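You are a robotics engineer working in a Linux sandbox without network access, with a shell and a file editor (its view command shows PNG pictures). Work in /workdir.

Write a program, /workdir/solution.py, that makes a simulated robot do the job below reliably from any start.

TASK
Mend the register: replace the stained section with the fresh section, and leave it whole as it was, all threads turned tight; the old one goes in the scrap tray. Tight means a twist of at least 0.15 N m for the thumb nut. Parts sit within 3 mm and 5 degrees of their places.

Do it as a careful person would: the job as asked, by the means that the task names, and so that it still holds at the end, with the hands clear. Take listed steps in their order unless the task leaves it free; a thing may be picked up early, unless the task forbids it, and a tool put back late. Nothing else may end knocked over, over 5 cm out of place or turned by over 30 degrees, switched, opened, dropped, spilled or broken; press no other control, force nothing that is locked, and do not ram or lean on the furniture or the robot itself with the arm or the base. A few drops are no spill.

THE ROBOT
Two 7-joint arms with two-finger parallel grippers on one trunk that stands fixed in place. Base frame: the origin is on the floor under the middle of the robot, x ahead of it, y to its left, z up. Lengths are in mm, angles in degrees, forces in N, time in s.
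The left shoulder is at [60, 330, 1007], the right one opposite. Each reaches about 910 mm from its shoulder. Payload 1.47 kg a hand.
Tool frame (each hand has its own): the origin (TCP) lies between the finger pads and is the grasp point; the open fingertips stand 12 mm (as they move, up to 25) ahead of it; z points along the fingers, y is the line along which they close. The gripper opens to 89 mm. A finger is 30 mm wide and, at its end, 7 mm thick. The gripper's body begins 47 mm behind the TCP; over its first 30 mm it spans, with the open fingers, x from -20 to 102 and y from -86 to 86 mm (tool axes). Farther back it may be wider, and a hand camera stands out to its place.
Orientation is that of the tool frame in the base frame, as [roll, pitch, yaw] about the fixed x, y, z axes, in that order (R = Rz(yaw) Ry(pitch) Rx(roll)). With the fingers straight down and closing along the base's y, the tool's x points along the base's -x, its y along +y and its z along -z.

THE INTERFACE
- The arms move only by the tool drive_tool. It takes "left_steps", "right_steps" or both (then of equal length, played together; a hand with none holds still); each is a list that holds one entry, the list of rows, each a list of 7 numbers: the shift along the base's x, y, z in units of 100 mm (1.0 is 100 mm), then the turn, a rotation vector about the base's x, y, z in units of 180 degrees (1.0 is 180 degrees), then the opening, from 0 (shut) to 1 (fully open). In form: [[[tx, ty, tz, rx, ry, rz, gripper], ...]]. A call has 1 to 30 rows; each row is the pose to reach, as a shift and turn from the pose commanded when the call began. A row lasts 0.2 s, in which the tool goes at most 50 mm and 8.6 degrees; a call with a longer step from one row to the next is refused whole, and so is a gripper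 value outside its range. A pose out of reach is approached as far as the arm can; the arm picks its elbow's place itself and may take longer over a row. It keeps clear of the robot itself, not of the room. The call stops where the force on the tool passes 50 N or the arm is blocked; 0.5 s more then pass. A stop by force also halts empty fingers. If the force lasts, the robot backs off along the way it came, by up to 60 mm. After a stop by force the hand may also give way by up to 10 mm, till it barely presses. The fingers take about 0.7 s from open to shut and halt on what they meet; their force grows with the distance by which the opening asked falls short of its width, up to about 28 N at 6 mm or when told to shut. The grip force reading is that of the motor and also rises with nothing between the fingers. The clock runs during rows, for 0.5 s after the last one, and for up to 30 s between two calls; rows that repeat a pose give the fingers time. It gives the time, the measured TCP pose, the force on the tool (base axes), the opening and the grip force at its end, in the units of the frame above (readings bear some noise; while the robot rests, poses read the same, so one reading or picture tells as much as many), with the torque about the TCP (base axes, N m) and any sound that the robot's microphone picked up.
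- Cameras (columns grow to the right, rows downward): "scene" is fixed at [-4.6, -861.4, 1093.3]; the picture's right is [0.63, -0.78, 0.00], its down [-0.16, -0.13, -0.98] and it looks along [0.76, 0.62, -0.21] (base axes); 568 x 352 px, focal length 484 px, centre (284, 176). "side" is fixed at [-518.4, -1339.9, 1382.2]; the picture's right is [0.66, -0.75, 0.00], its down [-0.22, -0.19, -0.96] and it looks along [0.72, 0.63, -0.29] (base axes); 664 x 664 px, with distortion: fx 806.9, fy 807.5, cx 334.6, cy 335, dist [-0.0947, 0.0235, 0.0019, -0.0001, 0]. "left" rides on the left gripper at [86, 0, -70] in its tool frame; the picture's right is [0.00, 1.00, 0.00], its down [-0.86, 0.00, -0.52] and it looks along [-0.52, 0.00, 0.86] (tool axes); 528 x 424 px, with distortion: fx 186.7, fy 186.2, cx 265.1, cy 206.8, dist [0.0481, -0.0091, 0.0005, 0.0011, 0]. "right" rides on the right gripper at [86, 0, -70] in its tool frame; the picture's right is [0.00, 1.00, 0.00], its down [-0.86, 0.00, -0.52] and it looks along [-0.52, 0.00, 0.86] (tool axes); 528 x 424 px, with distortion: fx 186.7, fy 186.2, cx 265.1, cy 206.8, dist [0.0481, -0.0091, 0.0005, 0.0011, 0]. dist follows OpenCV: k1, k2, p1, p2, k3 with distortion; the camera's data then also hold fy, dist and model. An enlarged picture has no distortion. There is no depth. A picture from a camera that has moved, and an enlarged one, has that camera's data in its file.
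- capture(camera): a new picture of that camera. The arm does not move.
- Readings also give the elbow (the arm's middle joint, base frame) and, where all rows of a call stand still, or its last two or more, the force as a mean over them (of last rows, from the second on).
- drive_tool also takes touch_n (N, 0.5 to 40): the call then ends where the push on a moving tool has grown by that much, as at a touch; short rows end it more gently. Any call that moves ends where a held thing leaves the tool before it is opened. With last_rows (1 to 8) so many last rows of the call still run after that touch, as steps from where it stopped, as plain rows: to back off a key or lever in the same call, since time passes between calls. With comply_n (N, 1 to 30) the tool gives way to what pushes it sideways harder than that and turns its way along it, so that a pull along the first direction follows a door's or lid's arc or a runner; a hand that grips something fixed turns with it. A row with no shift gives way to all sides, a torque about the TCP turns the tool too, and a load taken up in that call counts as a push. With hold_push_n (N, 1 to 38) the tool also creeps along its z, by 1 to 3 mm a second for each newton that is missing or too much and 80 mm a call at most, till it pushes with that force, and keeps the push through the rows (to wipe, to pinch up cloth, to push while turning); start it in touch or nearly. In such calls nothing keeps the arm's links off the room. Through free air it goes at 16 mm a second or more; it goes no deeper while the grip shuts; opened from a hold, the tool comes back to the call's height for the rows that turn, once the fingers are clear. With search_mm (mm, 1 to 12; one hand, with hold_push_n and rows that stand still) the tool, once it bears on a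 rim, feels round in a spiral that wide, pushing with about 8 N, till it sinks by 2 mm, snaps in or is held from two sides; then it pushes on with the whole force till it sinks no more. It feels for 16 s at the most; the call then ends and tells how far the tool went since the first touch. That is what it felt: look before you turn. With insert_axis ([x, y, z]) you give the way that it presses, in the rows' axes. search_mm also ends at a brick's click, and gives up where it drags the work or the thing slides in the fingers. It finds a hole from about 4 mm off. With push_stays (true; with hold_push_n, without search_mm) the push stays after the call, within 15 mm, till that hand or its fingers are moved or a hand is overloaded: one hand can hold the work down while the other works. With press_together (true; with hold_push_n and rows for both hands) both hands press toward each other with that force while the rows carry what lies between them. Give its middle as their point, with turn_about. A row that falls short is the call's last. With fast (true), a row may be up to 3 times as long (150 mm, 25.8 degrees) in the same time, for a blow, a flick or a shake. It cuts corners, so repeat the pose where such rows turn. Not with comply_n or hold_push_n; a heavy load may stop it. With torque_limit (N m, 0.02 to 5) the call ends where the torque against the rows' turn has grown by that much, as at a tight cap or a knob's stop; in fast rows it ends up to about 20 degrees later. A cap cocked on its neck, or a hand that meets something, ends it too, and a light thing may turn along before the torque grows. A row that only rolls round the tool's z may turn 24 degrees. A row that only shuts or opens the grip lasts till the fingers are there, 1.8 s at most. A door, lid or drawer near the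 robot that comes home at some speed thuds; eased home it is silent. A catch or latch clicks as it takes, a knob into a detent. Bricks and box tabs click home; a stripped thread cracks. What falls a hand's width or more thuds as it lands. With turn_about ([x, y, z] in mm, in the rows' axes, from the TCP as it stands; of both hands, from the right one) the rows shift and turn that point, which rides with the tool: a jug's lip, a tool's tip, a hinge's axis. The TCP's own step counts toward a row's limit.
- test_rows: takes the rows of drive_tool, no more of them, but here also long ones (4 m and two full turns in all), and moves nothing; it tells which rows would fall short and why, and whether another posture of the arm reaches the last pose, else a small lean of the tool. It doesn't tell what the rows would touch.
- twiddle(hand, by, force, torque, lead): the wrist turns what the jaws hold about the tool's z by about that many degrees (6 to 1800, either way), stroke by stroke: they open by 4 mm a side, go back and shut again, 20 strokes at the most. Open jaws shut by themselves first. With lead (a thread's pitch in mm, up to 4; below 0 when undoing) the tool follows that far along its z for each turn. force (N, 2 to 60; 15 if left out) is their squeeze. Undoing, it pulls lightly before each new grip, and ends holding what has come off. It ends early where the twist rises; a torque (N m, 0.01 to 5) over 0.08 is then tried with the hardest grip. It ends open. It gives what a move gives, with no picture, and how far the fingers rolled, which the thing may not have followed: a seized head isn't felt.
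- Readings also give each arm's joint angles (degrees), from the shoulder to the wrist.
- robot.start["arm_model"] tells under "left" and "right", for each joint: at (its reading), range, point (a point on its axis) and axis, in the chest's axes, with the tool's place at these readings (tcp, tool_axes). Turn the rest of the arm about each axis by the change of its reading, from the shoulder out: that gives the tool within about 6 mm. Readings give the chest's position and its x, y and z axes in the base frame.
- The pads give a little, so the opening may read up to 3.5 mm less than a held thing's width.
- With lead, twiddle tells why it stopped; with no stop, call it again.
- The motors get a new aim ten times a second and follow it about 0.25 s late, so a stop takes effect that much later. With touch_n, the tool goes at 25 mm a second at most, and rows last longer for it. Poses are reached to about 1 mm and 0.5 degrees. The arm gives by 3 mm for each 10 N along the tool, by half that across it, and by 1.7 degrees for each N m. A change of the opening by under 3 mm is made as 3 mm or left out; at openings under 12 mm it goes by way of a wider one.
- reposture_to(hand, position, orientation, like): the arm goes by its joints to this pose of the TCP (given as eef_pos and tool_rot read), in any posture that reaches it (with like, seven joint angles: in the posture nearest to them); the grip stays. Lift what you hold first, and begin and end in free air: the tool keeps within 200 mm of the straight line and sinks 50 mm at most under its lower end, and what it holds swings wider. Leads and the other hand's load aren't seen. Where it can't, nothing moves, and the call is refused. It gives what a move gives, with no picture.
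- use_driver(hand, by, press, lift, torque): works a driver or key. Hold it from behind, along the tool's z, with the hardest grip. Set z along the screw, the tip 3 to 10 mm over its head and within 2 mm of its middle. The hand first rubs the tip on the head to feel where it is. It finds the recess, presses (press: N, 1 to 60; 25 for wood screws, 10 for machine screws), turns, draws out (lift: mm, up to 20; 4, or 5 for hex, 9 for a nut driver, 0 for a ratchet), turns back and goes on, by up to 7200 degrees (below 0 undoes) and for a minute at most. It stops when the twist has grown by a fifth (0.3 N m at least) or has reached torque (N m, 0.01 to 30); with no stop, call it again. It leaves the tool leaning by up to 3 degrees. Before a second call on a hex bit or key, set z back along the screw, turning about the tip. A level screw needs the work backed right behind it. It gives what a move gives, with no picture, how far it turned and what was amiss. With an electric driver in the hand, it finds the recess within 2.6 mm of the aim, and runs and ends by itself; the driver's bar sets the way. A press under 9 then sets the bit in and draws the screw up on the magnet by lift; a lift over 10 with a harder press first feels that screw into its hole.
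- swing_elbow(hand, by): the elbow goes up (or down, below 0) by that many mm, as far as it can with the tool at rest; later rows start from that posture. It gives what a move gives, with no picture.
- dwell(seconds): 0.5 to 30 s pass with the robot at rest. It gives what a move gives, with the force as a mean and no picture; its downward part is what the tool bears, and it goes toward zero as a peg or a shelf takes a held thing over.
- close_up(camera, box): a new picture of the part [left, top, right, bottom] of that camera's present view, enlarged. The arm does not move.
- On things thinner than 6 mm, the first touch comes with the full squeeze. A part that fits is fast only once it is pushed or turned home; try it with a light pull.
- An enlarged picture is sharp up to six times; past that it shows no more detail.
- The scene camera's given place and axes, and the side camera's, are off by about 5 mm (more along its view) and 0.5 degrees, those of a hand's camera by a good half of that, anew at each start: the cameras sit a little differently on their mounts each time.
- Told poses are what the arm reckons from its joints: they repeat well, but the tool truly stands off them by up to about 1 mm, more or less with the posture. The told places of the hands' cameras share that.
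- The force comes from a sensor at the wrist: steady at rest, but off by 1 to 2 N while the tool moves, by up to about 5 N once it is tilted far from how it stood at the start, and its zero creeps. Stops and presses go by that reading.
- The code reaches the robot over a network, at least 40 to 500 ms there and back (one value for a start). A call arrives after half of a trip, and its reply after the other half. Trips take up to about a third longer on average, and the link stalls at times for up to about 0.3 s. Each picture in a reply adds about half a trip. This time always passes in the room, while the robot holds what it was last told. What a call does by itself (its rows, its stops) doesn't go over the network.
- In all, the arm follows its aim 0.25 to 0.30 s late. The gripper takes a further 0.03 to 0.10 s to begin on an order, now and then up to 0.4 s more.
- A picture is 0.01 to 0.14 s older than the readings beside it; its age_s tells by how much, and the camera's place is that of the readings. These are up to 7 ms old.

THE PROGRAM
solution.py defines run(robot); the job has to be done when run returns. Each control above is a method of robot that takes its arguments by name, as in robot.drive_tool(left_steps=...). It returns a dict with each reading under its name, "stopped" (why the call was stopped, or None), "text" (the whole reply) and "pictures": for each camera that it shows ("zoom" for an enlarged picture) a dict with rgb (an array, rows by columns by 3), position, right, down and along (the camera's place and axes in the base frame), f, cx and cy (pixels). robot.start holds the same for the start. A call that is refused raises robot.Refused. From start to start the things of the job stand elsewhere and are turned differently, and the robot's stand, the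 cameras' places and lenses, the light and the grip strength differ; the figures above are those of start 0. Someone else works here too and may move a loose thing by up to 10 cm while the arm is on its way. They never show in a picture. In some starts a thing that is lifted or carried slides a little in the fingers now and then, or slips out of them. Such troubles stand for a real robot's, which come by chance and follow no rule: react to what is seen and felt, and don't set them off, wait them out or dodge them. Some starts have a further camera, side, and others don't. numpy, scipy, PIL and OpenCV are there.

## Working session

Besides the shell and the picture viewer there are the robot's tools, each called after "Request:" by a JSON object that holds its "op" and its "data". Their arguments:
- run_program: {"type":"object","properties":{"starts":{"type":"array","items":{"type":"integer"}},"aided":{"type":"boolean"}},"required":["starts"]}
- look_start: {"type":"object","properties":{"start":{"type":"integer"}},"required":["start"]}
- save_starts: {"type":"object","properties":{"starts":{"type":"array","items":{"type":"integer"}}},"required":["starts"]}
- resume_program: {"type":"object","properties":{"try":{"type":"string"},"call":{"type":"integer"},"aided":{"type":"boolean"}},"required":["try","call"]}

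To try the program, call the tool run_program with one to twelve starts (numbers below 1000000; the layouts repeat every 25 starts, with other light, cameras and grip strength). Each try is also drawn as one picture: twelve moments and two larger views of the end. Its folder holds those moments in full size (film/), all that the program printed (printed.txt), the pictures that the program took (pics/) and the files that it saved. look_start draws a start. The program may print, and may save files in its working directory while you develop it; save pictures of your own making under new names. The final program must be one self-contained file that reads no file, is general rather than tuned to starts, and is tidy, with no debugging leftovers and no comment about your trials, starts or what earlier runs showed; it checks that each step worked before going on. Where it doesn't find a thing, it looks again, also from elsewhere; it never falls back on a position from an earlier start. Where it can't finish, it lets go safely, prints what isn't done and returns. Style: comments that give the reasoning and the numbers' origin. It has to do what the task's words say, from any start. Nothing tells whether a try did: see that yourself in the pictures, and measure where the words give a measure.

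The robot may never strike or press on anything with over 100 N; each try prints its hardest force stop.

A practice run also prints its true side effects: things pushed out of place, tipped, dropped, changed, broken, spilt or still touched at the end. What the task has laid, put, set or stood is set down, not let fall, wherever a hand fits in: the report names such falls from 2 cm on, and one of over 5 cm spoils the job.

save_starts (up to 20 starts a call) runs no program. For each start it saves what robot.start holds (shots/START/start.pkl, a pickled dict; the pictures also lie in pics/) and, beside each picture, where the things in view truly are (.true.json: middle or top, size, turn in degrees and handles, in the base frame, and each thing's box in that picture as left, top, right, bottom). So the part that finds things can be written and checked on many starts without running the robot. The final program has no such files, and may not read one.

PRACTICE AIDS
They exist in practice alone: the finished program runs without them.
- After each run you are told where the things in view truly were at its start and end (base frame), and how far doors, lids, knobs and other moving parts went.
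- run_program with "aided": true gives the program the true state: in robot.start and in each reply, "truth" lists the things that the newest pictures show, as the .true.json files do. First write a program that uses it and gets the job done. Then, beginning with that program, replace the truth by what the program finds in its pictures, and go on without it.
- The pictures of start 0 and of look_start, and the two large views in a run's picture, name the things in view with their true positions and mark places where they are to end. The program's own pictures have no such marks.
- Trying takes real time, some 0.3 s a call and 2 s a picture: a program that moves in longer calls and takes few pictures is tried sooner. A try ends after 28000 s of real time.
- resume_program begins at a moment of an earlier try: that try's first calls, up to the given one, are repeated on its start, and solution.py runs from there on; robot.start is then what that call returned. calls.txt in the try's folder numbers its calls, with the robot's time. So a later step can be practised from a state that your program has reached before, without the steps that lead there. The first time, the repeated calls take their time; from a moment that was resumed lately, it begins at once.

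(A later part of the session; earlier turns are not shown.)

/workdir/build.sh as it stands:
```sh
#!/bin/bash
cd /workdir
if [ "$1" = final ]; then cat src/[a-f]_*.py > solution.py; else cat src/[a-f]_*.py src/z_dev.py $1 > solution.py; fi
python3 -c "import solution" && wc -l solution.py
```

Request:
{"op": "run_program", "data": {"starts": [1], "aided": true}}

```text
start 1: the program ran to its end; ended at 116 s after 84 calls; force stops 0; side effects: none; picture: runs/024_start1/film.png
truly, at the start (base frame, mm): register back board middle [588.0, -6.0, 788.0], turned -75.0 degrees; blue section middle [589.0, -6.0, 769.0], turned -75.0 degrees; pink section middle [589.0, -6.0, 778.0], turned -75.0 degrees; yellow section middle [589.0, -6.0, 787.0], turned -75.0 degrees; fresh section middle [794.0, 160.0, 761.0], turned -42.0 degrees; register front board middle [588.0, -6.0, 804.0], turned -75.0 degrees; thumb nut middle [590.0, 51.0, 814.0], turned -75.0 degrees; thumb nut middle [617.0, -55.0, 814.0], turned -75.0 degrees; stained section middle [589.0, -6.0, 796.0], turned -75.0 degrees; scrap tray top [630.0, -257.0, 761.0], turned -60.0 degrees; scrap tray middle [630.0, -257.0, 769.0], turned -60.0 degrees; short work board middle [681.0, -106.0, 752.0], turned -93.0 degrees
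truly, at the end (base frame, mm): register back board middle [588.0, -6.0, 788.0], turned -76.0 degrees; blue section middle [589.0, -6.0, 769.0], turned -76.0 degrees; pink section middle [589.0, -6.0, 778.0], turned -76.0 degrees; yellow section middle [589.0, -6.0, 787.0], turned -76.0 degrees; fresh section middle [656.0, -38.0, 761.0], turned -77.0 degrees; register front board middle [588.0, -6.0, 804.0], turned -76.0 degrees; thumb nut middle [590.0, 51.0, 814.0], turned -76.0 degrees; thumb nut middle [617.0, -55.0, 814.0], turned -76.0 degrees; stained section middle [589.0, -6.0, 796.0], turned -76.0 degrees; scrap tray top [630.0, -257.0, 761.0], turned -60.0 degrees; scrap tray middle [630.0, -257.0, 769.0], turned -60.0 degrees
Setback: forced.
Setback: forced in set_down.
Setback: forced in set_down.
Setback: forced in set_down.
Setback: forced in set_down.
Setback: forced in set_down.
Setback: forced in set_down.
Setback: forced in set_down.
Giving up: forced in set_down. Not done: forced step.
sim 115.6 calls 84 real 94
```

```bash
cd /workdir && ./build.sh final && cp solution.py old/final_025.py && md5sum solution.py
```

```text
1544 solution.py
0c71f79f84145d6cbd2410104df8bd6a  solution.py
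```

Request:
{"op": "run_program", "data": {"starts": [75,76,77,78,79,80,81,82,83,84,85,86], "aided": false}}

```text
start 75: the program ran to its end; ended at 782 s after 382 calls; force stops 0; side effects: none; picture: runs/025_start75/film.png
truly, at the start (base frame, mm): register back board middle [698.0, -174.0, 778.0], turned -47.0 degrees; blue section middle [699.0, -174.0, 760.0], turned -47.0 degrees; pink section middle [699.0, -174.0, 769.0], turned -47.0 degrees; yellow section middle [699.0, -174.0, 778.0], turned -47.0 degrees; fresh section middle [803.0, 20.0, 752.0], turned 85.0 degrees; register front board middle [698.0, -174.0, 795.0], turned -47.0 degrees; thumb nut middle [672.0, -123.0, 804.0], turned -47.0 degrees; thumb nut middle [748.0, -203.0, 804.0], turned -47.0 degrees; stained section middle [699.0, -174.0, 787.0], turned -47.0 degrees; scrap tray top [735.0, -441.0, 751.0], turned -98.0 degrees; scrap tray middle [735.0, -441.0, 760.0], turned -98.0 degrees; short work board middle [718.0, -206.0, 743.0], turned -98.0 degrees
truly, at the end (base frame, mm): register back board middle [697.0, -173.0, 778.0], turned -47.0 degrees; blue section middle [697.0, -173.0, 760.0], turned -47.0 degrees; pink section middle [697.0, -174.0, 769.0], turned -47.0 degrees; yellow section middle [697.0, -174.0, 778.0], turned -47.0 degrees; fresh section middle [697.0, -173.0, 787.0], turned -47.0 degrees; register front board middle [697.0, -174.0, 795.0], turned -47.0 degrees; thumb nut middle [671.0, -122.0, 804.0], turned -104.0 degrees; thumb nut middle [746.0, -203.0, 804.0], turned 97.0 degrees; stained section middle [734.0, -441.0, 756.0], turned 172.0 degrees; scrap tray top [735.0, -441.0, 751.0], turned -98.0 degrees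; scrap tray middle [735.0, -441.0, 760.0], turned -98.0 degrees; short work board middle [719.0, -206.0, 743.0], turned -98.0 degrees
The register is mended.

start 76: the program ran to its end; ended at 664 s after 362 calls; force stops 0; side effects: none; picture: runs/025_start76/film.png
truly, at the start (base frame, mm): register back board middle [588.0, -6.0, 778.0], turned -75.0 degrees; blue section middle [589.0, -6.0, 759.0], turned -75.0 degrees; pink section middle [589.0, -6.0, 768.0], turned -75.0 degrees; yellow section middle [589.0, -6.0, 777.0], turned -75.0 degrees; fresh section middle [794.0, 160.0, 751.0], turned -42.0 degrees; register front board middle [588.0, -6.0, 795.0], turned -75.0 degrees; thumb nut middle [590.0, 51.0, 804.0], turned -75.0 degrees; thumb nut middle [617.0, -55.0, 804.0], turned -75.0 degrees; stained section middle [589.0, -6.0, 786.0], turned -75.0 degrees; scrap tray top [630.0, -257.0, 751.0], turned -60.0 degrees; scrap tray middle [630.0, -257.0, 759.0], turned -60.0 degrees; short work board middle [681.0, -106.0, 742.0], turned -93.0 degrees
truly, at the end (base frame, mm): register back board middle [587.0, -6.0, 778.0], turned -76.0 degrees; blue section middle [588.0, -6.0, 759.0], turned -76.0 degrees; pink section middle [588.0, -6.0, 768.0], turned -76.0 degrees; yellow section middle [588.0, -6.0, 777.0], turned -76.0 degrees; fresh section middle [588.0, -6.0, 786.0], turned -76.0 degrees; register front board middle [588.0, -7.0, 795.0], turned -75.0 degrees; thumb nut middle [589.0, 51.0, 804.0], turned -174.0 degrees; thumb nut middle [616.0, -55.0, 804.0], turned 59.0 degrees; stained section middle [631.0, -258.0, 755.0], turned 30.0 degrees; scrap tray top [630.0, -257.0, 751.0], turned -60.0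 degrees; scrap tray middle [630.0, -257.0, 759.0], turned -60.0 degrees
The register is mended.

start 77: the program ran to its end; ended at 744 s after 440 calls; force stops 0; side effects: none; picture: runs/025_start77/film.png
truly, at the start (base frame, mm): register back board middle [736.0, 163.0, 784.0], turned -112.0 degrees; blue section middle [737.0, 163.0, 766.0], turned -112.0 degrees; pink section middle [737.0, 163.0, 775.0], turned -112.0 degrees; yellow section middle [737.0, 163.0, 783.0], turned -112.0 degrees; fresh section middle [864.0, 184.0, 758.0], turned -85.0 degrees; register front board middle [736.0, 163.0, 801.0], turned -112.0 degrees; thumb nut middle [772.0, 208.0, 810.0], turned -112.0 degrees; thumb nut middle [731.0, 107.0, 810.0], turned -112.0 degrees; stained section middle [737.0, 163.0, 792.0], turned -112.0 degrees; scrap tray top [748.0, -188.0, 757.0], turned 17.0 degrees; scrap tray middle [748.0, -188.0, 766.0], turned 17.0 degrees; short work board middle [757.0, -36.0, 749.0], turned -85.0 degrees
truly, at the end (base frame, mm): register back board middle [735.0, 163.0, 784.0], turned -112.0 degrees; blue section middle [736.0, 163.0, 766.0], turned -113.0 degrees; pink section middle [736.0, 162.0, 775.0], turned -113.0 degrees; yellow section middle [736.0, 163.0, 783.0], turned -113.0 degrees; fresh section middle [736.0, 162.0, 792.0], turned -112.0 degrees; register front board middle [736.0, 162.0, 801.0], turned -112.0 degrees; thumb nut middle [771.0, 208.0, 810.0], turned 172.0 degrees; thumb nut middle [729.0, 106.0, 810.0], turned -149.0 degrees; stained section middle [749.0, -188.0, 762.0], turned -73.0 degrees; scrap tray top [748.0, -188.0, 757.0], turned 17.0 degrees
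Setback: the left hand does not get to its place.
Setback: the fresh section slipped out of the fingers.
Setback: the fingers met something on their way to the fresh section.
The register is mended.

start 78: the program ran to its end; ended at 775 s after 377 calls; force stops 0; side effects: none; picture: runs/025_start78/film.png
truly, at the start (base frame, mm): register back board middle [688.0, 58.0, 780.0], turned -44.0 degrees; blue section middle [688.0, 59.0, 761.0], turned -44.0 degrees; pink section middle [688.0, 59.0, 770.0], turned -44.0 degrees; yellow section middle [688.0, 59.0, 779.0], turned -44.0 degrees; fresh section middle [662.0, 254.0, 753.0], turned 134.0 degrees; register front board middle [688.0, 58.0, 797.0], turned -44.0 degrees; thumb nut middle [659.0, 108.0, 806.0], turned -44.0 degrees; thumb nut middle [738.0, 31.0, 806.0], turned -44.0 degrees; stained section middle [688.0, 59.0, 788.0], turned -44.0 degrees; scrap tray top [781.0, -177.0, 753.0], turned -83.0 degrees; short work board middle [702.0, 45.0, 744.0], turned -83.0 degrees; scrap tray middle [781.0, -177.0, 761.0], turned -83.0 degrees
truly, at the end (base frame, mm): register back board middle [689.0, 57.0, 780.0], turned -44.0 degrees; blue section middle [689.0, 57.0, 761.0], turned -44.0 degrees; pink section middle [690.0, 57.0, 770.0], turned -44.0 degrees; yellow section middle [690.0, 57.0, 779.0], turned -44.0 degrees; fresh section middle [689.0, 57.0, 788.0], turned -44.0 degrees; register front board middle [688.0, 57.0, 797.0], turned -44.0 degrees; thumb nut middle [661.0, 107.0, 806.0], turned 54.0 degrees; thumb nut middle [739.0, 30.0, 806.0], turned -68.0 degrees; stained section middle [782.0, -177.0, 757.0], turned -173.0 degrees; scrap tray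 top [781.0, -177.0, 753.0], turned -83.0 degrees
The register is mended.

start 79: the program ran to its end; ended at 778 s after 372 calls; force stops 0; side effects: none; picture: runs/025_start79/film.png
truly, at the start (base frame, mm): register back board middle [630.0, 94.0, 781.0], turned -39.0 degrees; blue section middle [630.0, 95.0, 762.0], turned -39.0 degrees; pink section middle [630.0, 95.0, 771.0], turned -39.0 degrees; yellow section middle [630.0, 95.0, 780.0], turned -39.0 degrees; fresh section middle [751.0, 177.0, 754.0], turned 96.0 degrees; register front board middle [630.0, 94.0, 798.0], turned -39.0 degrees; thumb nut middle [597.0, 141.0, 807.0], turned -39.0 degrees; thumb nut middle [683.0, 72.0, 807.0], turned -39.0 degrees; stained section middle [630.0, 95.0, 789.0], turned -39.0 degrees; scrap tray top [685.0, -187.0, 754.0], turned -177.0 degrees
truly, at the end (base frame, mm): register back board middle [630.0, 92.0, 781.0], turned -38.0 degrees; blue section middle [630.0, 93.0, 762.0], turned -38.0 degrees; pink section middle [630.0, 93.0, 771.0], turned -38.0 degrees; yellow section middle [631.0, 93.0, 780.0], turned -38.0 degrees; fresh section middle [631.0, 93.0, 789.0], turned -38.0 degrees; register front board middle [629.0, 93.0, 798.0], turned -38.0 degrees; thumb nut middle [596.0, 139.0, 807.0], turned -115.0 degrees; thumb nut middle [683.0, 71.0, 807.0], turned 107.0 degrees; stained section middle [686.0, -187.0, 758.0], turned 93.0 degrees; scrap tray top [685.0, -187.0, 754.0], turned -177.0 degrees; scrap tray middle [685.0, -187.0, 762.0], turned -177.0 degrees
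The register is mended.

start 80: the program ran to its end; ended at 702 s after 370 calls; force stops 0; side effects: none; picture: runs/025_start80/film.png
truly, at the start (base frame, mm): register back board middle [629.0, -18.0, 773.0], turned -115.0 degrees; blue section middle [629.0, -18.0, 755.0], turned -115.0 degrees; pink section middle [629.0, -18.0, 764.0], turned -115.0 degrees; yellow section middle [629.0, -18.0, 773.0], turned -115.0 degrees; fresh section middle [829.0, 64.0, 747.0], turned -102.0 degrees; register front board middle [629.0, -18.0, 790.0], turned -115.0 degrees; thumb nut middle [667.0, 25.0, 800.0], turned -115.0 degrees; thumb nut middle [619.0, -74.0, 800.0], turned -115.0 degrees; stained section middle [629.0, -18.0, 782.0], turned -115.0 degrees; scrap tray top [700.0, -229.0, 746.0], turned -60.0 degrees; scrap tray middle [700.0, -229.0, 755.0], turned -60.0 degrees; short work board middle [699.0, -99.0, 738.0], turned -88.0 degrees
truly, at the end (base frame, mm): register back board middle [626.0, -17.0, 773.0], turned -115.0 degrees; blue section middle [627.0, -17.0, 755.0], turned -115.0 degrees; pink section middle [627.0, -17.0, 764.0], turned -116.0 degrees; yellow section middle [627.0, -17.0, 773.0], turned -116.0 degrees; fresh section middle [627.0, -18.0, 782.0], turned -115.0 degrees; register front board middle [627.0, -17.0, 790.0], turned -115.0 degrees; thumb nut middle [664.0, 26.0, 800.0], turned -173.0 degrees; thumb nut middle [617.0, -74.0, 800.0], turned 50.0 degrees; stained section middle [701.0, -227.0, 751.0], turned 30.0 degrees; scrap tray top [700.0, -229.0, 746.0], turned -60.0 degrees; scrap tray middle [700.0, -229.0, 755.0], turned -60.0 degrees
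The register is mended.

start 81: the program ran to its end; ended at 862 s after 467 calls; force stops 0; side effects: none; picture: runs/025_start81/film.png
truly, at the start (base frame, mm): register back board middle [725.0, 126.0, 779.0], turned -40.0 degrees; blue section middle [725.0, 127.0, 761.0], turned -40.0 degrees; pink section middle [725.0, 127.0, 770.0], turned -40.0 degrees; yellow section middle [725.0, 127.0, 779.0], turned -40.0 degrees; fresh section middle [897.0, 280.0, 753.0], turned -107.0 degrees; register front board middle [725.0, 126.0, 796.0], turned -40.0 degrees; thumb nut middle [693.0, 174.0, 806.0], turned -40.0 degrees; thumb nut middle [777.0, 103.0, 806.0], turned -40.0 degrees; stained section middle [725.0, 127.0, 788.0], turned -40.0 degrees; scrap tray top [692.0, -171.0, 752.0], turned 175.0 degrees; scrap tray middle [692.0, -171.0, 761.0], turned 175.0 degrees
truly, at the end (base frame, mm): register back board middle [726.0, 126.0, 779.0], turned -41.0 degrees; blue section middle [725.0, 127.0, 761.0], turned -40.0 degrees; pink section middle [726.0, 126.0, 770.0], turned -41.0 degrees; yellow section middle [726.0, 126.0, 779.0], turned -41.0 degrees; fresh section middle [726.0, 127.0, 788.0], turned -41.0 degrees; register front board middle [725.0, 126.0, 796.0], turned -40.0 degrees; thumb nut middle [694.0, 174.0, 806.0], turned 105.0 degrees; thumb nut middle [778.0, 102.0, 806.0], turned -99.0 degrees; stained section middle [693.0, -171.0, 757.0], turned 84.0 degrees; scrap tray top [693.0, -171.0, 752.0], turned 175.0 degrees; scrap tray middle [693.0, -171.0, 761.0], turned 175.0 degrees
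Setback: the fresh section slipped out of the fingers.
Setback: the thumb nut has slid off the wrist's axis.
Setback: the thumb nut slipped out of the fingers.
The register is mended.

start 82: the program ran to its end; ended at 760 s after 410 calls; force stops 0; side effects: none; picture: runs/025_start82/film.png
truly, at the start (base frame, mm): register back board middle [682.0, 119.0, 777.0], turned -70.0 degrees; blue section middle [683.0, 119.0, 759.0], turned -70.0 degrees; pink section middle [683.0, 119.0, 768.0], turned -70.0 degrees; yellow section middle [683.0, 119.0, 777.0], turned -70.0 degrees; fresh section middle [718.0, -44.0, 751.0], turned 166.0 degrees; register front board middle [682.0, 119.0, 794.0], turned -70.0 degrees; thumb nut middle [678.0, 176.0, 804.0], turned -70.0 degrees; thumb nut middle [717.0, 73.0, 804.0], turned -70.0 degrees; stained section middle [683.0, 119.0, 786.0], turned -70.0 degrees; scrap tray top [706.0, -272.0, 750.0], turned -94.0 degrees; scrap tray middle [706.0, -272.0, 759.0], turned -94.0 degrees; short work board middle [674.0, -39.0, 742.0], turned -94.0 degrees
truly, at the end (base frame, mm): register back board middle [682.0, 118.0, 777.0], turned -70.0 degrees; blue section middle [683.0, 118.0, 759.0], turned -70.0 degrees; pink section middle [683.0, 118.0, 768.0], turned -70.0 degrees; yellow section middle [682.0, 118.0, 777.0], turned -70.0 degrees; fresh section middle [683.0, 117.0, 786.0], turned -70.0 degrees; register front board middle [682.0, 117.0, 794.0], turned -69.0 degrees; thumb nut middle [678.0, 175.0, 804.0], turned 47.0 degrees; thumb nut middle [716.0, 72.0, 804.0], turned -123.0 degrees; stained section middle [706.0, -273.0, 755.0], turned 175.0 degrees; scrap tray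 top [706.0, -272.0, 750.0], turned -94.0 degrees; scrap tray middle [706.0, -272.0, 759.0], turned -94.0 degrees
Setback: the fresh section is not between the fingers.
The register is mended.

start 83: the program ran to its end; ended at 748 s after 422 calls; force stops 0; side effects: none; picture: runs/025_start83/film.png
truly, at the start (base frame, mm): register back board middle [619.0, -10.0, 787.0], turned -88.0 degrees; blue section middle [620.0, -10.0, 769.0], turned -88.0 degrees; pink section middle [620.0, -10.0, 778.0], turned -88.0 degrees; yellow section middle [620.0, -10.0, 787.0], turned -88.0 degrees; fresh section middle [763.0, 85.0, 761.0], turned 113.0 degrees; register front board middle [619.0, -10.0, 804.0], turned -88.0 degrees; thumb nut middle [633.0, 46.0, 813.0], turned -88.0 degrees; thumb nut middle [637.0, -64.0, 813.0], turned -88.0 degrees; stained section middle [620.0, -10.0, 796.0], turned -88.0 degrees; scrap tray top [763.0, -202.0, 760.0], turned -86.0 degrees; scrap tray middle [763.0, -202.0, 769.0], turned -86.0 degrees; short work board middle [699.0, 24.0, 752.0], turned -86.0 degrees
truly, at the end (base frame, mm): register back board middle [618.0, -9.0, 787.0], turned -88.0 degrees; blue section middle [619.0, -9.0, 769.0], turned -88.0 degrees; pink section middle [619.0, -10.0, 778.0], turned -88.0 degrees; yellow section middle [618.0, -10.0, 787.0], turned -88.0 degrees; fresh section middle [619.0, -10.0, 796.0], turned -88.0 degrees; register front board middle [619.0, -10.0, 804.0], turned -88.0 degrees; thumb nut middle [632.0, 46.0, 813.0], turned 8.0 degrees; thumb nut middle [636.0, -64.0, 813.0], turned -132.0 degrees; stained section middle [762.0, -202.0, 765.0], turned -176.0 degrees; scrap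 tray top [763.0, -202.0, 760.0], turned -86.0 degrees
Setback: the fresh section slipped out of the fingers.
Setback: the fresh section slipped out of the fingers.
The register is mended.

start 84: the program ran to its end; ended at 823 s after 406 calls; force stops 0; side effects: none; picture: runs/025_start84/film.png
truly, at the start (base frame, mm): register back board middle [663.0, -65.0, 778.0], turned -113.0 degrees; blue section middle [664.0, -66.0, 760.0], turned -113.0 degrees; pink section middle [664.0, -66.0, 769.0], turned -113.0 degrees; yellow section middle [664.0, -66.0, 778.0], turned -113.0 degrees; fresh section middle [753.0, 85.0, 752.0], turned 9.0 degrees; register front board middle [663.0, -65.0, 795.0], turned -113.0 degrees; thumb nut middle [699.0, -21.0, 805.0], turned -113.0 degrees; thumb nut middle [657.0, -122.0, 805.0], turned -113.0 degrees; stained section middle [664.0, -66.0, 787.0], turned -113.0 degrees; scrap tray top [724.0, -273.0, 751.0], turned -95.0 degrees; short work board middle [694.0, -39.0, 743.0], turned -95.0 degrees; scrap tray middle [724.0, -273.0, 760.0], turned -95.0 degrees
truly, at the end (base frame, mm): register back board middle [663.0, -65.0, 778.0], turned -113.0 degrees; blue section middle [664.0, -66.0, 760.0], turned -113.0 degrees; pink section middle [664.0, -66.0, 769.0], turned -113.0 degrees; yellow section middle [664.0, -66.0, 778.0], turned -113.0 degrees; fresh section middle [663.0, -65.0, 787.0], turned -114.0 degrees; register front board middle [663.0, -65.0, 795.0], turned -113.0 degrees; thumb nut middle [699.0, -21.0, 805.0], turned -17.0 degrees; thumb nut middle [656.0, -122.0, 805.0], turned 10.0 degrees; stained section middle [723.0, -272.0, 756.0], turned 175.0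 degrees; scrap tray top [724.0, -272.0, 751.0], turned -95.0 degrees; scrap tray middle [724.0, -272.0, 760.0], turned -95.0 degrees
Setback: the cover is not between the fingers.
The register is mended.

start 85: the program ran to its end; ended at 641 s after 362 calls; force stops 0; side effects: none; picture: runs/025_start85/film.png
truly, at the start (base frame, mm): register back board middle [687.0, -3.0, 778.0], turned -108.0 degrees; blue section middle [688.0, -3.0, 760.0], turned -108.0 degrees; pink section middle [688.0, -3.0, 769.0], turned -108.0 degrees; yellow section middle [688.0, -3.0, 778.0], turned -108.0 degrees; fresh section middle [753.0, 171.0, 752.0], turned 159.0 degrees; register front board middle [688.0, -3.0, 795.0], turned -108.0 degrees; thumb nut middle [719.0, 44.0, 805.0], turned -108.0 degrees; thumb nut middle [686.0, -60.0, 805.0], turned -108.0 degrees; stained section middle [688.0, -3.0, 787.0], turned -108.0 degrees; scrap tray top [760.0, -212.0, 751.0], turned -88.0 degrees; short work board middle [702.0, 16.0, 743.0], turned -88.0 degrees
truly, at the end (base frame, mm): register back board middle [687.0, -4.0, 778.0], turned -107.0 degrees; blue section middle [687.0, -4.0, 760.0], turned -107.0 degrees; pink section middle [687.0, -3.0, 769.0], turned -107.0 degrees; yellow section middle [687.0, -4.0, 778.0], turned -107.0 degrees; fresh section middle [687.0, -5.0, 787.0], turned -107.0 degrees; register front board middle [687.0, -3.0, 795.0], turned -107.0 degrees; thumb nut middle [718.0, 44.0, 805.0], turned 7.0 degrees; thumb nut middle [686.0, -61.0, 805.0], turned -116.0 degrees; stained section middle [759.0, -212.0, 756.0], turned -178.0 degrees; scrap tray top [760.0, -212.0, 751.0], turned -88.0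 degrees
The register is mended.

start 86: the program ran to its end; ended at 672 s after 372 calls; force stops 0; side effects: none; picture: runs/025_start86/film.png
truly, at the start (base frame, mm): register back board middle [687.0, -97.0, 770.0], turned -88.0 degrees; blue section middle [687.0, -97.0, 752.0], turned -88.0 degrees; pink section middle [687.0, -97.0, 761.0], turned -88.0 degrees; yellow section middle [687.0, -97.0, 770.0], turned -88.0 degrees; fresh section middle [751.0, 109.0, 744.0], turned 157.0 degrees; register front board middle [687.0, -97.0, 787.0], turned -88.0 degrees; thumb nut middle [700.0, -41.0, 797.0], turned -88.0 degrees; thumb nut middle [705.0, -151.0, 797.0], turned -88.0 degrees; stained section middle [687.0, -97.0, 779.0], turned -88.0 degrees; scrap tray top [756.0, -274.0, 743.0], turned -87.0 degrees
truly, at the end (base frame, mm): register back board middle [686.0, -98.0, 770.0], turned -88.0 degrees; blue section middle [687.0, -98.0, 752.0], turned -88.0 degrees; pink section middle [687.0, -98.0, 761.0], turned -88.0 degrees; yellow section middle [687.0, -98.0, 770.0], turned -88.0 degrees; fresh section middle [687.0, -99.0, 779.0], turned -88.0 degrees; register front board middle [687.0, -97.0, 787.0], turned -88.0 degrees; thumb nut middle [701.0, -42.0, 797.0], turned 43.0 degrees; thumb nut middle [704.0, -152.0, 797.0], turned -138.0 degrees; stained section middle [756.0, -272.0, 748.0], turned -177.0 degrees; scrap tray top [756.0, -273.0, 743.0], turned -87.0 degrees; scrap tray middle [756.0, -273.0, 752.0], turned -87.0 degrees
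Setback: the fresh section is not between the fingers.
The register is mended.
```

View /workdir/runs/025_start81/film.png

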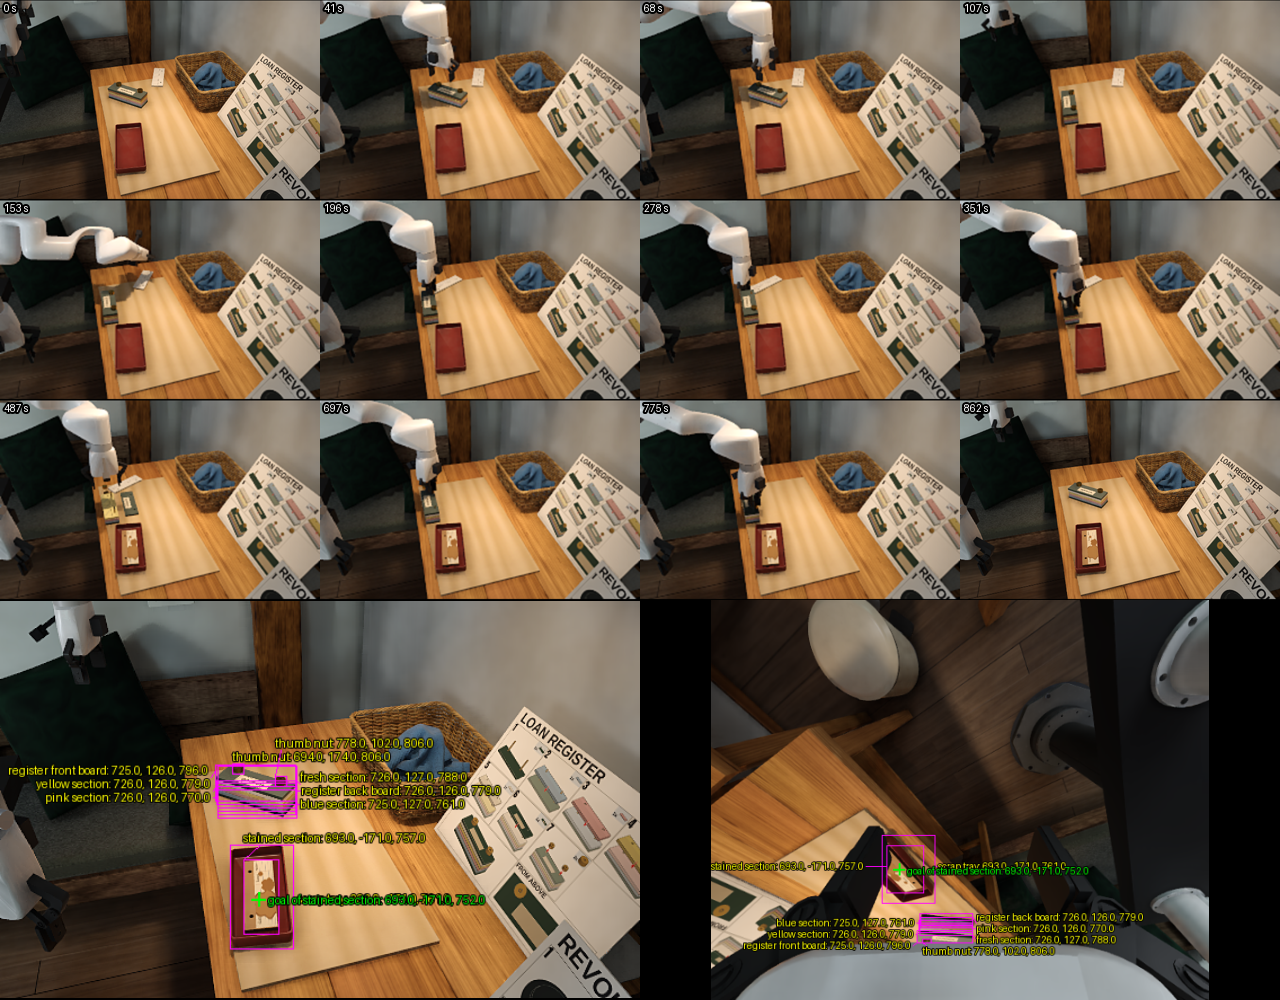

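```bash
cd /workdir && ls runs/025_start81; sed -n 425,430p runs/025_start81/calls.txt | cut -c1-250; cat tq.py; python3 tq.py $(cd runs; ls -d 023_*) | cut -c1-200
```

```text
calls.txt
film
film.png
pics
printed.txt
solution.py
425 791.5 s drive_tool
426 794.9 s drive_tool
427 799.6 s drive_tool
428 803.0 s drive_tool
429 807.7 s drive_tool
430 813.4 s drive_tool
import sys,re
for r in sys.argv[1:]:
    out=''
    for l in open(f'runs/{r}/log.txt'):
        if 'STEP' in l and 'nut' in l and (out or 1): out+=f'\n{r[4:]} {l.split()[0][1:]} {l.split()[3][-3:]}:'
        m=re.search(r'F \[(.*?)\] T \[(.*?)\] g ([\d.]+)',l)
        if m and ' turn_nut' in l:
            F=float(m[1].split(',')[2]); T=float(m[2].split(',')[2]); s=re.search(r'row (\d+)',l)
            out+=f" {'t' if 'tighten' in l else ''}{T*100:.0f}/{F:.0f}{'!'+s[1] if s else ''}"
        if 'feel_for_hole' in l and 'search' in l and 'nut' in l: out+=' S'
    print(out.replace('-0/','0/').replace('/-0','/0')[1:])
start54 80 off: -3/5 2/0 -3/0 -2/3 -1/0 -2/0 0/0 2/0 0/0
start54 119 off: -3/7 1/0 2/0 -2/0 -3/0 -1/0 1/0 -1/1 1/0
start54 255 _on: 2/4 1/4 1/5 2/5 2/4 1/2 0/3 -9/1!24 t-6/7 t12/6 t18/7 t24/8 t38/8
start54 309 _on: 3/4 4/6 4/4 4/3 5/5 4/5 3/4 -8/0!24 t9/9 t-4/7 t26/6 t32/6
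start56 116 off: -4/6 0/0 -3/0 -3/0 -1/0 -1/0 0/0 1/0 0/0
start56 153 off: -3/6 1/0 -2/2 1/0 -1/-2 -4/2 0/0 -1/0 0/0
start56 274 _on: S 2/6 0/4 0/5 1/4 2/4 1/2 1/3 -8/0!24 t-8/8 t13/7 t20/7 t31/8
start56 325 _on: 0/3 0/3 1/4 0/3 0/4 0/4 1/5 3/2 -13/0!4 t21/6 t6/6 t-6/5 t26/6
start58 77 off: -4/7 0/0 0/0 -2/0 -2/0 -3/0 1/0 -3/0 -1/0
start58 114 off: -3/7 1/3 1/3 -2/1 -1/1 -1/1 -2/1 -1/1 -2/1
start58 325 _on: 3/3 2/3 3/4 2/4 2/4 2/3 2/2 -12/1!24 t17/7 t31/8
start58 372 _on: 2/5 2/5 1/4 1/5 1/4 1/5 2/6 6/6 -15/2!4 t27/8
start61 90 off: -3/4 4/0 2/0 1/0 2/0 0/0 3/-1 -2/0 0/0
start61 127 off: -2/5 2/0 -2/0 -3/1 -1/0 1/3 0/1 0/1 0/0
start61 257 _on: S 3/5 3/3 3/4 3/4 2/3 0/2 4/4 -8/0!23 t-6/6 t17/6 t27/7 t27/8 t33/7
start61 324 _on: 1/4 1/5 3/4 3/4 2/3 3/4 2/4 -8/1!24 t23/9 t37/9
start63 83 off: -2/6 -2/0 -2/-1 0/-1 -3/-1 2/-2 2/2 -2/0 -1/0
start63 120 off: -2/5 1/0 -2/0 1/0 -1/0 -1/0 2/0 -2/0 0/0
start63 248 _on: S 2/6 1/4 2/3 2/3 2/4 2/2 2/4 -8/-1!24 t17/7 t27/7
start63 299 _on: 2/2 4/4 3/3 3/4 4/3 3/3 3/3 -11/0!24 t26/8 t32/6
start65 118 off: -3/7 3/0 -2/2 -2/0 -2/0 0/0 2/0 1/0 1/0
start65 156 off: -1/5 2/1 1/0 -1/0 1/0 -2/0 -1/0 -1/0 0/0
start65 372 _on: S 2/6 2/2 2/3 3/5 2/3 2/3 -2/1 -11/0!24 t17/6 t28/6
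start65 422 _on: S 1/5 1/3 1/3 1/3 1/5 2/4 2/6 3/1!24 t22/9 t23/6 t13/7 t-2/6 t23/5
start66 95 off: -2/7 -2/1 3/0 2/0 1/0 -2/0 -2/0 0/0 0/0
start66 132 off: -4/7 2/0 0/1 0/0 0/0 -2/0 1/0 -2/0 -1/0
start66 262 _on: 4/3 4/5 4/4 4/4 4/5 -1/2 4/3 -3/0!24 t13/10 t20/8 t20/8 t33/6
start66 314 _on: 2/3 3/4 3/4 2/4 2/4 3/5 2/4 4/5 6/1!4 t30/6
start67 98 off: -3/7 2/0 3/0 -2/0 1/0 3/0 -2/0 2/0 2/0
start67 135 off: -3/5 1/0 1/0 -2/0 -2/0 -3/0 -2/0 -1/1 0/0
start67 287 _on: S 3/6 3/5 3/4 2/5 3/4 2/3 3/5 10/3 t13/10 t23/8 t37/8
start67 360 _on: S -2/8 0/5 1/5 1/4 1/6 1/4 1/5 -13/1!24 t20/8 t7/7 t7/6 t25/5
start69 90 off: -2/8 -2/3 -2/3 1/2 -3/2 -2/2 -1/2 -1/3 1/0
start69 127 off: -2/6 -2/0 -2/0 -1/0 -2/0 -3/0 1/0 1/0 -1/0
start69 260 _on: S 3/5 4/2 3/4 4/4 5/2 4/3 3/2 -6/1!24 t17/8 t27/7 t37/7
start69 311 _on: 1/2 2/2 1/3 -1/4 2/3 2/3 2/4 -7/0!24 t21/8 t26/6 t28/7
start70 102 off: -1/8 -2/0 1/0 0/0 1/0 -1/0 2/0 -3/0 2/0
start70 140 off: -1/7 1/0 1/0 -1/0 2/0 0/0 -2/0 -1/0 -1/0
start70 273 _on: S 3/6 3/3 4/4 2/3 3/3 3/4 3/4 -11/1!24 t25/6 t33/7
start70 322 _on: -1/3 1/3 1/5 1/3 1/3 2/4 1/5 2/3 -4/0!4 t-3/8 t26/6
start73 81 off: -2/5 2/0 3/0 2/0 2/0 2/0 2/0 -2/0 0/0
start73 139 off: -1/9 -3/1 2/0 -2/0 0/0 -3/0 -4/0 -1/0 -2/0 -1/0
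start73 275 _on: S 2/8 2/6 2/5 2/4 2/4 1/4 1/4 -12/1!24 t24/8 t35/9
start73 325 _on: S 2/4 2/3 2/4 2/3 2/5 1/3 1/3 -9/0!24 t21/9 t11/5 t2/5 t4/6 t26/5
start74 97 off: -3/7 -1/0 1/0 2/0 0/0 -1/0 0/0 -2/1 0/0
start74 135 off: -3/5 2/0 -3/0 1/0 2/0 -1/0 -1/0 2/0 -1/0
start74 267 _on: S 2/6 4/4 4/5 3/4 3/4 4/4 2/4 -4/0!24 t-7/7 t13/6 t23/7 t33/8
start74 318 _on: S 1/6 2/3 3/4 2/4 0/2 1/3 2/2 3/3 -5/0!4 t23/8 t12/6 t-5/6 t23/5 t20/4 t33/5
```

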